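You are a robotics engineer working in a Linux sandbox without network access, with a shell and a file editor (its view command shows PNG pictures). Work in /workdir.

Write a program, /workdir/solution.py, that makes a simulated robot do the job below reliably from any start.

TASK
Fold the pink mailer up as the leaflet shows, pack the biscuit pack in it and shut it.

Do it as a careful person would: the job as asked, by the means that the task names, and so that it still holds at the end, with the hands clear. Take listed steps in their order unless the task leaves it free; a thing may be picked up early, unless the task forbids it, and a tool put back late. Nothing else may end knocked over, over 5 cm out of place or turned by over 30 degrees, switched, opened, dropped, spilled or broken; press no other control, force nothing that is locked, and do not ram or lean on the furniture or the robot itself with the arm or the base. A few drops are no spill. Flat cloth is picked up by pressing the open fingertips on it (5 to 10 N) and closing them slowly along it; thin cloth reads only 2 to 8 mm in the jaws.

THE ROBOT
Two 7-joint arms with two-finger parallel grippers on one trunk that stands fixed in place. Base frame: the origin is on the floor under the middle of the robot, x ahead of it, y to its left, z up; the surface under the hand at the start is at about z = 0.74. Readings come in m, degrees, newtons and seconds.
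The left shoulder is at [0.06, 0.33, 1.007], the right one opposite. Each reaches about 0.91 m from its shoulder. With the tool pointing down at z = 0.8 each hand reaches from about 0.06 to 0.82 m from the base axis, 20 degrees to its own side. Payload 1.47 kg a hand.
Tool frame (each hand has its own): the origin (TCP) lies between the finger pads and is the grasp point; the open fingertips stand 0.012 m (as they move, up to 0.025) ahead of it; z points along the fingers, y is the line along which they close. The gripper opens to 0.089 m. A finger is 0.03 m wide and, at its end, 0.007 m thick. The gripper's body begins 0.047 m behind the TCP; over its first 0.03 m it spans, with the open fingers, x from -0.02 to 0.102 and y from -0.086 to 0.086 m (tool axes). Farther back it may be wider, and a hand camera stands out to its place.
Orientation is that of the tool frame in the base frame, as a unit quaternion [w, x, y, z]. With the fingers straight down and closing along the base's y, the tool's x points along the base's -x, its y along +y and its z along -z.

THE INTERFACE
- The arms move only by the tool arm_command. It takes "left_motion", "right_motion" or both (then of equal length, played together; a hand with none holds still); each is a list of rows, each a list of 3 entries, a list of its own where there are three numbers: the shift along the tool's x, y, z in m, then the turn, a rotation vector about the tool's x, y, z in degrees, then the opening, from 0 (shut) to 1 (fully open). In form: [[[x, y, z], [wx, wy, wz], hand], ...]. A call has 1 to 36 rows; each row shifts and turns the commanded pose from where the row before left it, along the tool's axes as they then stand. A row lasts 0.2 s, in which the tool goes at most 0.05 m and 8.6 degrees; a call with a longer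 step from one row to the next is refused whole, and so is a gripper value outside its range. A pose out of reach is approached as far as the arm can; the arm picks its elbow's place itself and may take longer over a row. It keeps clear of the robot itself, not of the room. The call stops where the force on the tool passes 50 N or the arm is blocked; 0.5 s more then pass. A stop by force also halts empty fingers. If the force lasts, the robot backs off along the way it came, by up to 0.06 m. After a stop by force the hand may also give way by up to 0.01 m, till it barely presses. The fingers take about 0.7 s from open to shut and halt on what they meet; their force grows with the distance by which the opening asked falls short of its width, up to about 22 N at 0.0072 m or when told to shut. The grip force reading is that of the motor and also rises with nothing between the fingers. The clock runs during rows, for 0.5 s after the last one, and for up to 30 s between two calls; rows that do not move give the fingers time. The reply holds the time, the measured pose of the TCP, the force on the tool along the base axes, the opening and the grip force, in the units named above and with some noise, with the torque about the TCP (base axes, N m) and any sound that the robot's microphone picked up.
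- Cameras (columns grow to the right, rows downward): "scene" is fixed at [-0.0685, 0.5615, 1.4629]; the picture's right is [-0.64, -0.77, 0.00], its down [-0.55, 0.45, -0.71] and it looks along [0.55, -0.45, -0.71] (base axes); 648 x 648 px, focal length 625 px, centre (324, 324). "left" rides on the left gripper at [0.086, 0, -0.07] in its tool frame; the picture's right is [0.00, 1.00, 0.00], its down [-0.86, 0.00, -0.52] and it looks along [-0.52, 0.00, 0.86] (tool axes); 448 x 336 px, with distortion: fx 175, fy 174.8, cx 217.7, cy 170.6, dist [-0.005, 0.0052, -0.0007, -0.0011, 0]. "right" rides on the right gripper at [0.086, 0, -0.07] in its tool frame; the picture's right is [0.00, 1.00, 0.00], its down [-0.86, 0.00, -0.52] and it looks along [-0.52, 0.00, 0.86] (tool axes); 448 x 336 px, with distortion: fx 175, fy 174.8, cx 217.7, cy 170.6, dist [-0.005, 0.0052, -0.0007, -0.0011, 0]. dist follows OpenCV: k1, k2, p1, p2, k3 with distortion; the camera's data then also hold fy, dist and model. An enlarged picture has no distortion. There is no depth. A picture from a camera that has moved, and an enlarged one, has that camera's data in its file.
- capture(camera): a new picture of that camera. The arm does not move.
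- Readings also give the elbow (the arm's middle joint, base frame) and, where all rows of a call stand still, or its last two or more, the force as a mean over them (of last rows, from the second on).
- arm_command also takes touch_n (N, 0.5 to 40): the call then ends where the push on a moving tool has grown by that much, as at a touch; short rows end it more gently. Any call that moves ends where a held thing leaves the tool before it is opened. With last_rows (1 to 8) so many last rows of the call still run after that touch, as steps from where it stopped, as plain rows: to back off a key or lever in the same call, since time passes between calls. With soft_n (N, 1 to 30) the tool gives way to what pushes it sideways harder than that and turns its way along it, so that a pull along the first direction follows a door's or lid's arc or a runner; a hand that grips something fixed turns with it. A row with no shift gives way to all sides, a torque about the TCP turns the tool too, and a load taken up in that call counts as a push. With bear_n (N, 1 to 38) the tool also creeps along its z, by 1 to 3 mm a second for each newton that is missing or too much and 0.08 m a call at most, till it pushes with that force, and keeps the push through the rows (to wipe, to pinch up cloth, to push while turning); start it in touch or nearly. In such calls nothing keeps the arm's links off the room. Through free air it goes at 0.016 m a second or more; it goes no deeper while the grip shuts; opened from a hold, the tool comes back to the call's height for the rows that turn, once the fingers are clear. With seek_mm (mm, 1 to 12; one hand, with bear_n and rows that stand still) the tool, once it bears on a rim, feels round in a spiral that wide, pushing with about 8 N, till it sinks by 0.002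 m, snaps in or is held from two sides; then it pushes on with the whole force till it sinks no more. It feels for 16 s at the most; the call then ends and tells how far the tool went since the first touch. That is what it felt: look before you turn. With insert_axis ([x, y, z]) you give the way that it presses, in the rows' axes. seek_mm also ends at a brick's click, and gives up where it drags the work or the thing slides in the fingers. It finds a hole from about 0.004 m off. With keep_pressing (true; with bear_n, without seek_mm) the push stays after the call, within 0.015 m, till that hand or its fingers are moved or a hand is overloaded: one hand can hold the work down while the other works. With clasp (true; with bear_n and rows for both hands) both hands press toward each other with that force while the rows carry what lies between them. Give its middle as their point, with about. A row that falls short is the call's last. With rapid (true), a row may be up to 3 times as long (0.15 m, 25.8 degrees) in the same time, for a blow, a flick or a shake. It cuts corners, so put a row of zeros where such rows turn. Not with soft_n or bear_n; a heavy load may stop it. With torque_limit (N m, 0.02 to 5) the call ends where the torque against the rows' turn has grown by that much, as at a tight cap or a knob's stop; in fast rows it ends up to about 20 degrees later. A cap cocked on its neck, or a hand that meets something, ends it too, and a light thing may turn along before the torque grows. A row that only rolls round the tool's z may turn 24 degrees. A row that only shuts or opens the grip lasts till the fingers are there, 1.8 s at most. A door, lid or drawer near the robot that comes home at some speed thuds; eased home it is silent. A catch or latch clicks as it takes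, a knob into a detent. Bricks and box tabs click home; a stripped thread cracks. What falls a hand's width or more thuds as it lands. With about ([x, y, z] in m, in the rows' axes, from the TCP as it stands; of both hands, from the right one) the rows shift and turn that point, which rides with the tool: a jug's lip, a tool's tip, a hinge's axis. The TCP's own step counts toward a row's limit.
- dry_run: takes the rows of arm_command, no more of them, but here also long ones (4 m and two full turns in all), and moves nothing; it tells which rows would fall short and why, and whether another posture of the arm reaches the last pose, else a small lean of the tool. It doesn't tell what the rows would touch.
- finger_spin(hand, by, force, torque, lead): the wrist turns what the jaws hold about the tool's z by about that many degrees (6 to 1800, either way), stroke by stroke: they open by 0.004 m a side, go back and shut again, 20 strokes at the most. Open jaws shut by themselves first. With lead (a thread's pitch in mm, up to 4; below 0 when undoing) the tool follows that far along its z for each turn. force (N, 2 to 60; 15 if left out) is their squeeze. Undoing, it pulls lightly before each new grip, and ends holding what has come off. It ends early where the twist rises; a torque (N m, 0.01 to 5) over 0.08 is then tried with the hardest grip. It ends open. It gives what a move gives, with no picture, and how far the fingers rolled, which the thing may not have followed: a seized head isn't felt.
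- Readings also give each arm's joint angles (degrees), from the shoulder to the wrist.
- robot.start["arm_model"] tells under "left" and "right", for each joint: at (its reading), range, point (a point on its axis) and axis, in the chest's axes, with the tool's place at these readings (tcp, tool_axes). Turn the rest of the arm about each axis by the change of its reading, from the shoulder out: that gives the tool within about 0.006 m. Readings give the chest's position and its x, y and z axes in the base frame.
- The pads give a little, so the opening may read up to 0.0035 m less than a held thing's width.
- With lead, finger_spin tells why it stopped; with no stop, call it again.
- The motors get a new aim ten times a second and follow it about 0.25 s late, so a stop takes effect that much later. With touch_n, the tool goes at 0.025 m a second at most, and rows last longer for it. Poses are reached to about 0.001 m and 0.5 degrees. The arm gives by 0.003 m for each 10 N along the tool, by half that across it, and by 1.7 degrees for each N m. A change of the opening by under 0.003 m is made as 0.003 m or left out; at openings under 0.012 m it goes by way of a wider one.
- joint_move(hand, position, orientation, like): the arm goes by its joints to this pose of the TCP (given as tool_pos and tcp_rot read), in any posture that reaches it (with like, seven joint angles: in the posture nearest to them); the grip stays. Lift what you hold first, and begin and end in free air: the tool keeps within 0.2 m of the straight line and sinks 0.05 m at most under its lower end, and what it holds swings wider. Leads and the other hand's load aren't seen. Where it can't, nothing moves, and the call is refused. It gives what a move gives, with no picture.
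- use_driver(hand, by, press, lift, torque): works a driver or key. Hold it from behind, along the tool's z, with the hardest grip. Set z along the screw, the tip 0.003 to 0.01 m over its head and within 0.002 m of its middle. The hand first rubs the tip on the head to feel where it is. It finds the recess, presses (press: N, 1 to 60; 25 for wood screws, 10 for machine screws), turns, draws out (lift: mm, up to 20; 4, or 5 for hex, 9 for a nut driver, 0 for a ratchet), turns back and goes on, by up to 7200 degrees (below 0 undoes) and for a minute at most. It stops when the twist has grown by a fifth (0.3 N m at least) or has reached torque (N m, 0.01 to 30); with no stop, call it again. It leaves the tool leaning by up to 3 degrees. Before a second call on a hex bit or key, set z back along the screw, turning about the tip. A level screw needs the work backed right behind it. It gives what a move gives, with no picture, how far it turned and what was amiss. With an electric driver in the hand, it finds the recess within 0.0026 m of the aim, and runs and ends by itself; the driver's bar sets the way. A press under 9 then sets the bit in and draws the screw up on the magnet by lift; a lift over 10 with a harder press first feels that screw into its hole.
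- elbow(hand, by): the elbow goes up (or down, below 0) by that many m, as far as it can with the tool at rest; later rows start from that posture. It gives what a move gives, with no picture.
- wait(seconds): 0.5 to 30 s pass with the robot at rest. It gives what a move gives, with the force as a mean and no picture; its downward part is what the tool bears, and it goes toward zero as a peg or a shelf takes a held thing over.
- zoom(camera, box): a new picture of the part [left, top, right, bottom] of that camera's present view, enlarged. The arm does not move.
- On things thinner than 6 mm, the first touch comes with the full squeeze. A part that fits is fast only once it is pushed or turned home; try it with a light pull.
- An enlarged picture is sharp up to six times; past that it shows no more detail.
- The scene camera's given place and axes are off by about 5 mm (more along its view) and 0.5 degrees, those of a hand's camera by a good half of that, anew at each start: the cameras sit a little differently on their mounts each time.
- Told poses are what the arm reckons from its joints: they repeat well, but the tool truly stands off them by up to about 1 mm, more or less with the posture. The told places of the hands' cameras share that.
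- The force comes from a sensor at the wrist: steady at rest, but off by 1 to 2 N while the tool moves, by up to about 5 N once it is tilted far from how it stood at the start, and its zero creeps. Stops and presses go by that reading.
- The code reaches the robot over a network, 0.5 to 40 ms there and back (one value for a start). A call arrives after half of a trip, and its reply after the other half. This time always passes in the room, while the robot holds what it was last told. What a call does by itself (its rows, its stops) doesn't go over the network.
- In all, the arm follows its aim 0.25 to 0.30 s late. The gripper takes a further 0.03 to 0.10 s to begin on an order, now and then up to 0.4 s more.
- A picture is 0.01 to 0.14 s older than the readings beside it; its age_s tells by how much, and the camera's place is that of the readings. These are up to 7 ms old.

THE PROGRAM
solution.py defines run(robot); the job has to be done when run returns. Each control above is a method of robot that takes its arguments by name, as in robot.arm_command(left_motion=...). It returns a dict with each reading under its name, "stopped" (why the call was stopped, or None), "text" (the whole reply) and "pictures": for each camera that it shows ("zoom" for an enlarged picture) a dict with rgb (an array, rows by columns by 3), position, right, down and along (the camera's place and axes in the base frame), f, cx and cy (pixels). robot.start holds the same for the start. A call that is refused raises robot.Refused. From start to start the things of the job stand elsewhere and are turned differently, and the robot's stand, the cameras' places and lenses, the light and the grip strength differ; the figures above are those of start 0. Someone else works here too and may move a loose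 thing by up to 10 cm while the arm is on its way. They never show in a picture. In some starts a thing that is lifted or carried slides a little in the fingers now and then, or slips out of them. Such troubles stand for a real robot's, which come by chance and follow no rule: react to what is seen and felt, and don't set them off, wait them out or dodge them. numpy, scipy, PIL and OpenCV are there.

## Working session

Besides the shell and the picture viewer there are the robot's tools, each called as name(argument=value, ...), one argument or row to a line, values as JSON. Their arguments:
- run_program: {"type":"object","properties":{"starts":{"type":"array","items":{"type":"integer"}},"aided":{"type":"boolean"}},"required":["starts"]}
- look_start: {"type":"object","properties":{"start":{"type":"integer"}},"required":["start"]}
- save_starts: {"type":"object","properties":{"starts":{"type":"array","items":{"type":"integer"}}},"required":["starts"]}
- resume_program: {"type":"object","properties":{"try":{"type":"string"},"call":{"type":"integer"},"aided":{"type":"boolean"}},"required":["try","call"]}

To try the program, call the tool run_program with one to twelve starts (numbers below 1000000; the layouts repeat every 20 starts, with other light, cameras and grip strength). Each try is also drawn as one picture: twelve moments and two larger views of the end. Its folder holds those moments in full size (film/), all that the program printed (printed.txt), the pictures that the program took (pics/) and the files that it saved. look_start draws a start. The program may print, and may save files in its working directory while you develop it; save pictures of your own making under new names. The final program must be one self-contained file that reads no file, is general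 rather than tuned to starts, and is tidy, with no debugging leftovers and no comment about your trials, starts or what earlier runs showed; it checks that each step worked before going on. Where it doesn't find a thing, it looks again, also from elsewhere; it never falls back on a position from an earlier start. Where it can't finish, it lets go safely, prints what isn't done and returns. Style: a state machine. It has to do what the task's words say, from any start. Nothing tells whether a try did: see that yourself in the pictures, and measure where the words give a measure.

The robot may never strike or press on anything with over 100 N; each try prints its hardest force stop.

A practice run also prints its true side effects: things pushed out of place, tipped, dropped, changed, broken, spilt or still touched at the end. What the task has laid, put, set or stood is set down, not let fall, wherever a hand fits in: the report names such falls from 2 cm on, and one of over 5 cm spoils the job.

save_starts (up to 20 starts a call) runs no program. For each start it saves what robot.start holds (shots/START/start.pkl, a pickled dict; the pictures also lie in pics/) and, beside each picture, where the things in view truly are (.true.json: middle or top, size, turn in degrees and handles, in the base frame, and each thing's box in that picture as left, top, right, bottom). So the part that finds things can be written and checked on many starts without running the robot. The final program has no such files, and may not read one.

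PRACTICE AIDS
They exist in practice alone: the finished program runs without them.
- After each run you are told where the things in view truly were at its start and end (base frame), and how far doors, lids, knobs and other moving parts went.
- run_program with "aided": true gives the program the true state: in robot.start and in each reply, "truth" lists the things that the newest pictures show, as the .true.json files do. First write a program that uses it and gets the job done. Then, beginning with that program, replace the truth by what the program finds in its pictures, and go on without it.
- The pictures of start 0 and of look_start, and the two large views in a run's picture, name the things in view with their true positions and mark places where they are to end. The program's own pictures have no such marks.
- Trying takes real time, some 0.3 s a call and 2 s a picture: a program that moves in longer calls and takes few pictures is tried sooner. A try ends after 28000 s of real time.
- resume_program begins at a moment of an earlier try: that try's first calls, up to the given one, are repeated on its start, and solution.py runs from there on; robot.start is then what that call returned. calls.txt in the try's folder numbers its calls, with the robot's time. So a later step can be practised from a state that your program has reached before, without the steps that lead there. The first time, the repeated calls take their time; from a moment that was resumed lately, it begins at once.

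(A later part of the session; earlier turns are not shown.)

```bash
cd /workdir && cat B && wc -l src/*.py && cat src/p1.py src/p2.py
```

```text
#!/bin/bash
# dev build; extra python lines as arguments
cd /workdir; cat src/p1.py src/p2.py src/p3.py src/p4.py src/dev.py > solution.py; for a in "$@"; do echo "$a" >> solution.py; done; python -m py_compile solution.py
  100 src/dev.py
  156 src/p1.py
   27 src/p2.py
  148 src/p3.py
  556 src/p4.py
  987 total
"""Fold the pink mailer as its leaflet shows, put the biscuit pack in and shut the lid.

Lengths are millimetres, angles degrees, forces newtons. The mailer's own frame has its origin on
the table under the middle of the base, with u toward the lid, v to the left and z up. Level
directions are given as bearings in that frame: 0 toward the lid, 90 to the left.
"""
import re
from collections import Counter, namedtuple

import cv2
import numpy as np
from scipy.optimize import least_squares
from scipy.spatial.transform import Rotation

X, Y, Z = np.eye(3)
SIDE = {'left': 1, 'right': -1}
OTHER = {'left': 'right', 'right': 'left'}
TABLE = 740.0
CARD = 3.0
SPAN = 88.8


class Setback(Exception):
    """A step did not go as planned."""


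# ---------------------------------------------------------------- geometry

def cos_sin(angle):
    return np.cos(np.radians(angle)), np.sin(np.radians(angle))


def bearing(angle):
    return np.array([*cos_sin(angle), 0.0])


def turn(axis, angle):
    return cv2.Rodrigues(np.asarray(axis, float) * np.radians(angle))[0]


def turn_between(start, end):
    """Rotation vector, in the axes of start, that leads from one orientation to another."""
    return np.degrees(Rotation.from_matrix(start.T @ end).as_rotvec())


def tool_axes(camera, lean=0, toward=0):
    """Fingers down, the hand's camera on one bearing and the wrist leaning toward another."""
    return turn(bearing(toward + 90), lean) @ turn(Z, camera) @ np.diag([1.0, -1.0, -1.0])


def finger_reach(opening):
    """How far the fingertips stand ahead of the TCP; they swing on 55 mm links."""
    return np.sqrt(55 ** 2 - (SPAN / 2 * opening - 9.5) ** 2) - 30.45


Step = namedtuple('Step', 'point axes opening rows', defaults=(None, None, None, 1))
STILL = Step(rows=2)


# ---------------------------------------------------------------- the mailer

Panel = namedtuple('Panel', 'parent hinge axis outline')


def cut_blank():
    """The panels of the flat blank, each after the one that it is hinged to."""
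    def mirror(points, u, v):
        return [(u * a, v * b) for a, b in points]

    def both(half, u, v):
        return half + mirror(half[::-1], u, v)

    notch = [(-105.2 + 11 * s, 11 * c) for c, s in map(cos_sin, (0, 30, 60, 80))]
    corner = [(231 + 22 * s, 55 + 22 * c) for c, s in map(cos_sin, (0, 22, 45, 68, 90))]
    ear = [(55.5, 90), (55.5, 133), (59.5, 137.4), (87, 137.4), (101.3, 112.6), (102.7, 90)]
    wing = [(108, 82), (109.2, 89), (112.5, 96.3), (118, 103), (127.3, 111), (150.5, 125.2),
            (184.2, 125.2), (199.6, 82)]
    outer = both([(53.7, 93.2), (53.7, 146.4)], -1, 1)
    top = both([(49.7, 146.4), (49.7, 153.1)], -1, 1)
    inner = both([(49.5, 153.1), (46.5, 202.5), (37, 202.5), (37, 205.8), (17, 205.8), (17, 202.5)], -1, 1)
    panels = {
        'base': Panel(None, None, None, both([(-52.5, 93.2), (52.5, 93.2)], 1, -1)),
        'front': Panel('base', (-52.5, 0), Y, both([(-52.5, 90), (-105.2, 90)] + notch, 1, -1)),
        'back': Panel('base', (52.5, 0), -Y, both([(52.5, 90), (105.6, 90)], 1, -1)),
        'lid': Panel('back', (105.6, 0), -Y, both([(105.6, 82), (207.2, 82)], 1, -1)),
        'tuck': Panel('lid', (207.2, 0), -Y, both([(207.2, 77)] + corner, 1, -1))}
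    for side, s in SIDE.items():
        for name, parent, v, outline in (
                ('front ear', 'front', 90, mirror(ear, -1, 1)), ('back ear', 'back', 90, ear),
                ('wing', 'lid', 82, wing), ('outer', 'base', 93.2, outer),
                ('top', f'{side} outer', 146.4, top), ('inner', f'{side} top', 153.1, inner)):
            panels[f'{side} {name}'] = Panel(parent, (0, s * v), s * X, mirror(outline, 1, s))
    return panels


PANELS = cut_blank()


def fold(angles):
    """Rotation and shift of every panel for these crease angles; the others lie flat."""
    places = {'base': (np.eye(3), np.zeros(3))}
    for name, panel in PANELS.items():
        if panel.parent:
            axes, shift = places[panel.parent]
            bend = turn(panel.axis, angles.get(name, 0))
            hinge = np.array([*panel.hinge, CARD / 2])
            places[name] = axes @ bend, shift + axes @ (hinge - bend @ hinge)
    return places


def folded(panel, point, angles):
    """Where a point of the flat blank gets to, and the normal of its panel's outer face."""
    axes, shift = fold(angles)[panel]
    return axes @ point + shift, -axes[:, 2]


def side_angles(side, outer, top, inner):
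    return {f'{side} outer': outer, f'{side} top': top, f'{side} inner': inner}


class Mailer:
    """Where the mailer lies and how far each crease is folded."""

    def __init__(self, x, y, heading):
        self.angles = {name: 0.0 for name in PANELS if name != 'base'}
        self.put(x, y, heading)

    def put(self, x, y, heading):
        self.origin, self.heading, self.axes = np.array([x, y, TABLE]), heading, turn(Z, heading)

    def to_base(self, points):
        return self.origin + np.asarray(points, float) @ self.axes.T

    def from_base(self, points):
        return (points - self.origin) @ self.axes

    def aim(self, camera, lean=0, toward=0):
        return self.axes @ tool_axes(camera, lean, toward)

    def tip(self, point, axes, opening=0, finger=None, out=0, rows=1):
        """The step that brings the middle between the fingertips to a point.

        With finger, it is the tip of the finger on that bearing, out millimetres behind its pad.
        """
        side = 0 if finger is None else np.sign(axes[:, 1] @ self.axes @ bearing(finger))
        offset = [0, side * (SPAN / 2 * opening + out), finger_reach(opening)]
        return Step(self.to_base(point) - axes @ offset, axes, opening, rows)

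    def touch(self, panel, u, v, axes, angles):
        """The step in which the shut fingers meet a panel's outer face, folded to these angles."""
        point, normal = folded(panel, (u, v, 0), angles)
        x, y, z = -axes.T @ self.axes @ normal
        bulk = max(14.5 * abs(x) + 6.5 * abs(y), 8 * abs(x) + 13.5 * abs(y) - 10 * z)
        return self.tip(point + normal * bulk, axes)




# ---------------------------------------------------------------- the eyes

class Eyes:
    def __init__(self, robot, arms):
        self.robot, self.arms = robot, arms
        self.mounts = {}
        for hand, pic in robot.start.get('pictures', {}).items():
            if hand in SIDE:
                axes = arms.axes(hand)
                self.mounts[hand] = (axes.T @ (np.array(pic['position']) * 1000 - arms.point(hand)),
                                     axes.T @ np.transpose([pic['right'], pic['down'], pic['along']]), pic['f'], (pic['cx'], pic['cy']))

    def view(self, hand, mailer=None):
        box = np.array([0, 0, 448, 336])
        if mailer:
            place, axes, f, centre = self.mounts[hand]
            tool = self.arms.axes(hand)
            places = fold(mailer.angles)
            points = np.vstack([np.c_[p.outline, np.zeros(len(p.outline))] @ places[n][0].T + places[n][1] for n, p in PANELS.items()])
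            seen = (mailer.to_base(points) - self.arms.point(hand) - tool @ place) @ tool @ axes
            pixels = seen[:, :2] / np.maximum(seen[:, 2:], 1) * f + centre
            box = np.clip(np.r_[pixels.min(0) - 25, pixels.max(0) + 25], 0, [448, 336, 448, 336])
            if min(box[2:] - box[:2]) < 50:
                box = np.array([0, 0, 448, 336])
        return self.robot.zoom(camera=hand, box=box.astype(int).tolist())['pictures']['zoom']
```

```bash
cd /workdir && cat src/p3.py src/dev.py
```

```text
# ---------------------------------------------------------------- the arms

class Arms:
    """Moves the hands through steps that are given in the base frame."""

    def __init__(self, robot):
        self.robot = robot
        self.reading = robot.start
        self.model = robot.start['arm_model']
        self.chest = np.array(robot.start['chest position']) * 1000
        self.chest_axes = np.array(robot.start['chest axes']).T
        self.goal = {}
        self.heard = ''
        for hand in SIDE:
            self.settle(hand, min(1.0, self.width(hand) / SPAN))

    def point(self, hand):
        return np.array(self.reading[f'{hand}_tool_pos']) * 1000

    def axes(self, hand):
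        w, *xyz = self.reading[f'{hand}_tcp_rot']
        return Rotation.from_quat([*xyz, w]).as_matrix()

    def force(self, hand):
        return np.array(self.reading[f'{hand}_contact_force'])

    def width(self, hand):
        return self.reading[f'{hand}_width'] * 1000

    def shoulder(self, hand):
        return self.chest + self.chest_axes @ self.model[hand]['point'][0] * 1000

    def give(self, hand):
        """How far the hand yields to each newton that pushes it up: the arm swings outward too."""
        outward = (self.point(hand) - self.shoulder(hand)) * [1, 1, 0]
        return 0.27 * outward / np.linalg.norm(outward) + 0.5 * Z

    def settle(self, hand, opening):
        """Take the measured pose as the commanded one, as the robot does after a stop."""
        self.goal[hand] = Step(self.point(hand), self.axes(hand), opening)

    def shifted(self, hand, shift, rows=1):
        return Step(self.goal[hand].point + shift, rows=rows)

    def wait(self, seconds):
        self.reading = self.robot.wait(seconds=seconds)

    def track(self, hand, steps, speed, spin):
        """One pose for each row of 0.2 s along the steps."""
        poses, last = [], self.goal[hand]
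        for step in steps:
            step = Step(*(old if new is None else new for old, new in zip(last, step)))
            shift, twist = step.point - last.point, turn_between(last.axes, step.axes)
            seconds = max(np.linalg.norm(shift) / speed, np.linalg.norm(twist) / spin)
            count = max(step.rows, int(np.ceil(seconds / 0.2 - 1e-6)))
            poses += [Step(last.point + shift * part, last.axes @ turn(twist, part),
                           last.opening + (step.opening - last.opening) * part)
                      for part in np.arange(1, count + 1) / count]
            last = step
        return poses

    def move(self, hand, *steps, speed=200, spin=40):
        self.move_both({hand: steps}, speed, spin)

    def move_both(self, paths, speed=200, spin=40):
        """Play the paths together; a stop by force or a pose out of reach is a setback."""
        tracks = {hand: self.track(hand, steps, speed, spin) for hand, steps in paths.items()}
        for _ in range(12):
            count = min(36, max(map(len, tracks.values())))
            if not count:
                return
            played = {hand: (poses + [(poses or [self.goal[hand]])[-1]] * count)[:count]
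                      for hand, poses in tracks.items()}
            stop = self.play(played)
            if stop:
                row = re.search(r'row (\d+)', stop)
                done = min(count, int(row[1])) - 1 if row else count - 1
                for hand, poses in played.items():
                    self.settle(hand, poses[done].opening)
                if 'left the tool' not in stop:
                    raise Setback(stop)
                tracks = {hand: self.track(hand, [poses[done]._replace(rows=2)], speed, spin)
                          + tracks[hand][done + 1:] for hand, poses in played.items()}
            else:
                tracks = {hand: poses[count:] for hand, poses in tracks.items()}
                self.check_reached(played)
        raise Setback('the move was stopped again and again')

    def play(self, tracks):
        motions = {}
        for hand, poses in tracks.items():
            rows = motions[f'{hand}_motion'] = []
            for pose in poses:
                last, self.goal[hand] = self.goal[hand], pose
                rows.append([(last.axes.T @ (pose.point - last.point) / 1000).tolist(),
                             turn_between(last.axes, pose.axes).tolist(), float(np.clip(pose.opening, 0, 1))])
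        self.reading = self.robot.arm_command(**motions)
        self.heard += ' '.join(re.findall(r'^heard.*', self.reading['text'], re.M))
        return self.reading['stopped']

    def check_reached(self, hands):
        worst = 0
        for hand in hands:
            miss = np.linalg.norm(self.point(hand) - self.goal[hand].point) - 1.2 * np.linalg.norm(self.force(hand))
            worst = max(worst, miss)
            if miss > 2:
                self.settle(hand, self.goal[hand].opening)
        if worst > 8:
            raise Setback('a hand fell short of its place')

    def forward(self, hand, joints):
        model, axes, shift = self.model[hand], np.eye(3), np.zeros(3)
        for point, axis, at, joint in zip(model['point'], model['axis'], model['at'], joints):
            bend = turn(axis, joint - at)
            axes, shift = axes @ bend, shift + axes @ (point - bend @ point)
        return (self.chest + self.chest_axes @ (axes @ model['tcp'] + shift) * 1000,
                self.chest_axes @ axes @ np.transpose(model['tool_axes']))

    def posture(self, hand, step, seed=None):
        """Joint angles for a pose with the elbow up, the forearm unrolled and the limits far off."""
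        low, high = np.transpose(self.model[hand]['range'])
        x, y, _ = step.point - self.shoulder(hand)
        swivel = self.model[hand]['axis'][0][2] * np.degrees(np.arctan2(y, x))

        def misfit(joints):
            point, axes = self.forward(hand, joints)
            return np.r_[point - step.point, 5 * turn_between(axes, step.axes), 0.02 * joints[2], 0.005 * joints[4],
                         0.03 * np.maximum(0, np.maximum(low + 20 - joints, joints - high + 20))]

        seeds = [[swivel, 20, 0, 120, 0, pitch, roll] for pitch in (50, -45) for roll in (-120, 0, 120)]
        fits = [least_squares(misfit, joints, bounds=(low, high), max_nfev=30)
                for joints in (seeds if seed is None else [seed])]
        return min(fits, key=lambda fit: fit.cost).x

    def swing(self, hand, step, work=None):
        """Go through free air by the joints, into the posture that suits the work to follow."""
        like = self.posture(hand, step, work and self.posture(hand, work))
        *xyz, w = Rotation.from_matrix(step.axes).as_quat().tolist()
        self.reading = self.robot.joint_move(hand=hand, position=(step.point / 1000).tolist(),
                                             orientation=[w, *xyz], like=like.tolist())
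        self.goal[hand] = Step(step.point, step.axes, self.goal[hand].opening)
        if self.reading['stopped']:
            self.settle(hand, self.goal[hand].opening)
            raise Setback(self.reading['stopped'])
        if step.opening != self.goal[hand].opening:
            self.move(hand, Step(opening=step.opening))




# ================================================================ dev
import pickle, builtins, traceback
np.set_printoptions(precision=1, suppress=True, linewidth=200)
_log = open('log.txt', 'w')
def print(*a):
    _log.write(' '.join(str(x) for x in a).replace('[ ', '[').replace('  ', ' ') + '\n'); _log.flush()
TN = {'front wall': 'front', 'back wall': 'back', 'lid': 'lid', 'tuck flap': 'tuck'}
for _s in SIDE:
    TN.update({f'{_s} front ear': f'{_s} front ear', f'{_s} back ear': f'{_s} back ear', f'{_s} lid wing': f'{_s} wing',
               f'{_s} outer wall': f'{_s} outer', f'{_s} wall top': f'{_s} top', f'{_s} inner wall': f'{_s} inner'})
def ab(n): return ''.join(w[0] for w in n.split()).upper()
class Spy:
    def __init__(s, robot):
        s.r = robot; s.Refused = robot.Refused; s.start = dict(robot.start); s.n = 0; s.T = {}; s.ang = {}; s.clock = 0
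        if 'arm_model' not in s.start:
            st = pickle.load(open('/workdir/shots/19/start.pkl', 'rb')); s.start['arm_model'] = st['arm_model']
        s.note(robot.start); s.last = robot.start
    def note(s, r):
        t = r.get('truth')
        if t:
            t = t['things'] if isinstance(t, dict) else t
            s.now = {x['name'].replace('pink mailer ', ''): x for x in t}; s.T.update(s.now)
            s.ang.update({TN[n]: x['now'] for n, x in s.now.items() if n in TN and 'now' in x})
        if 'clock' in r: s.clock = r['clock']; s.last = r
    def __getattr__(s, name):
        def call(**kw):
            r = getattr(s.r, name)(**kw); s.n += 1; s.note(r)
            if r.get('stopped'): print('  STOP', s.n, r['stopped'][:110])
            h = re.findall(r'^heard.*', r.get('text', ''), re.M)
            if h: print('  ', s.n, *h)
            if name == 'joint_move' and VERBOSE: print('  jm', kw['hand'][0], np.round(kw['like']).astype(int), np.round(np.array(r[kw['hand'] + '_joint angles']) - kw['like']).astype(int))
            if name == 'arm_command' and VERBOSE:
                o = []
                for h in SIDE:
                    if h + '_motion' in kw:
                        f = np.array(r[h + '_contact_force']); q = np.array(r[h + '_joint angles'])
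                        if np.linalg.norm(f) > 1.5 or abs(q[2]) > 25: o += [h[0], (JOB.mailer.axes.T @ f) if JOB.mailer else f, 'w%.1f' % (r[h + '_width'] * 1000)] + ([q.astype(int)] if abs(q[2]) > 25 else [])
                if o: print('  ', s.n, *o)
            if name in ('zoom', 'capture'):
                pic = r['pictures']['zoom' if name == 'zoom' else kw['camera']]
                m = JOB.mailer
                pickle.dump(dict(pic=pic, cam=kw['camera'], now=getattr(s, 'now', {}), T=dict(s.T), ang=dict(s.ang), state=STATE[0], tag=TAG[0], reading={k: v for k, v in s.last.items() if k.startswith(('left', 'right'))},
                                 belief=(m.origin.copy(), m.heading, dict(m.angles)) if m else None), open('v%03d.pkl' % s.n, 'wb'))
            return r
        return call
    def pose(s):
        m = s.T['pink mailer']; return m['centre'][0] * 1000, m['centre'][1] * 1000, (m['yaw'] + 90 + 180) % 360 - 180
STATE = [None]; TAG = [None]; VERBOSE = 1
def show(spy):
    m = spy.T.get('pink mailer')
    return ('%.0f %.0f %.0f t%s ' % (*spy.pose(), m['tilt']) if m else '') + ' '.join('%s=%.0f' % (ab(n), a) for n, a in sorted(spy.ang.items()) if abs(a - SHOWN.get(n, 0)) > 1.5 and not SHOWN.update({n: a}))
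SHOWN = {}
class TrueEyes(Eyes):
    def find_blank(s): return Mailer(*s.robot.pose())
    def calibrate(s, m, views): m.put(*s.robot.pose())
    def measure(s, m, hands, creases):
        TAG[0] = (s.robot.n, tuple(creases))
        for h in hands: s.view(h, m)
        TAG[0] = None
        m.put(*s.robot.pose()); m.angles.update(s.robot.ang); print('  look', s.robot.n, show(s.robot))
    def find_pack(s):
        s.view('right'); s.robot.capture(camera='scene'); t = s.robot.T['biscuit pack']; print('  pack', t['centre'], t['yaw'])
        return np.array(t['centre']) * 1000, t['yaw']
def _wrap(name):
    f = getattr(Job, name)
    def g(self, *a):
        STATE[0] = (name, *a); print('==', name, *a, 'call', self.robot.n, 't=%.0f' % self.robot.clock)
        if self.mailer: pickle.dump(dict(state=STATE[0], mailer=vars(self.mailer), holding={h: (n, [tuple(x) for x in w]) for h, (n, w) in self.holding.items()}, goal={h: tuple(g) for h, g in self.arms.goal.items()}, level=self.level, n=self.robot.n, T=self.robot.T, ang=self.robot.ang, model=self.arms.model, eyes={k: v for k, v in vars(self.eyes).items() if k not in ('robot', 'arms')}), open('s%03d.pkl' % self.robot.n, 'wb'))
        if STOP_AT and STOP_AT(STATE[0], self): raise SystemExit
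        return f(self, *a)
    setattr(Job, name, g)
for _n in 'survey crease_back crease_front fold_front fold_back carry fold_ear square_back raise_side roll_side fold_wing fold_tuck pack shut press_lid'.split(): _wrap(_n)
STOP_AT = None; RESUME = None; TRUTH = True; HOOK = None
def run(robot):
    global JOB
    st = pickle.load(open(RESUME, 'rb')) if RESUME else None
    if st and 'left_tool_pos' not in robot.start: robot.start = {**robot.start, **robot.arm_command(left_motion=[[[0, 0, 0], [0, 0, 0], float(st['goal']['left'][2])]])}; st['n'] += 1
    spy = Spy(robot); JOB = job = Job(spy); state = ('survey',)
    if TRUTH: job.eyes = TrueEyes(spy, job.arms)
    if st:
        job.mailer = Mailer(0, 0, 0); vars(job.mailer).update(st['mailer']); state = st['state']; spy.n = st['n']; spy.T = {**st['T'], **spy.T}; spy.ang = {**st['ang'], **spy.ang}
        job.holding = {h: (n, [Step(*x) for x in w]) for h, (n, w) in st['holding'].items()}; job.arms.goal = {h: Step(*g) for h, g in st['goal'].items()}
        job.level = st.get('level'); job.arms.model = st['model']; vars(job.eyes).update(st['eyes'])
    try:
        if HOOK: state = HOOK(job) or state
        job.run(state)
    except SystemExit: pass
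    except Exception: print(traceback.format_exc())
    print('end t=%.0f' % spy.clock, show(spy))
def stepwise(job, hand):
    """log true angles after every step of this hand's moves"""
    mv = job.arms.move
    def move(h, *steps, **kw):
        if h != hand or len(steps) < 4: return mv(h, *steps, **kw)
        for st in steps:
            mv(h, st, **kw); job.robot.capture(camera='scene'); m = job.mailer
            print('    tip', m.from_base(job.arms.point(h) + job.arms.goal[h].axes[:, 2] * finger_reach(0)), show(job.robot))
    job.arms.move = move
```

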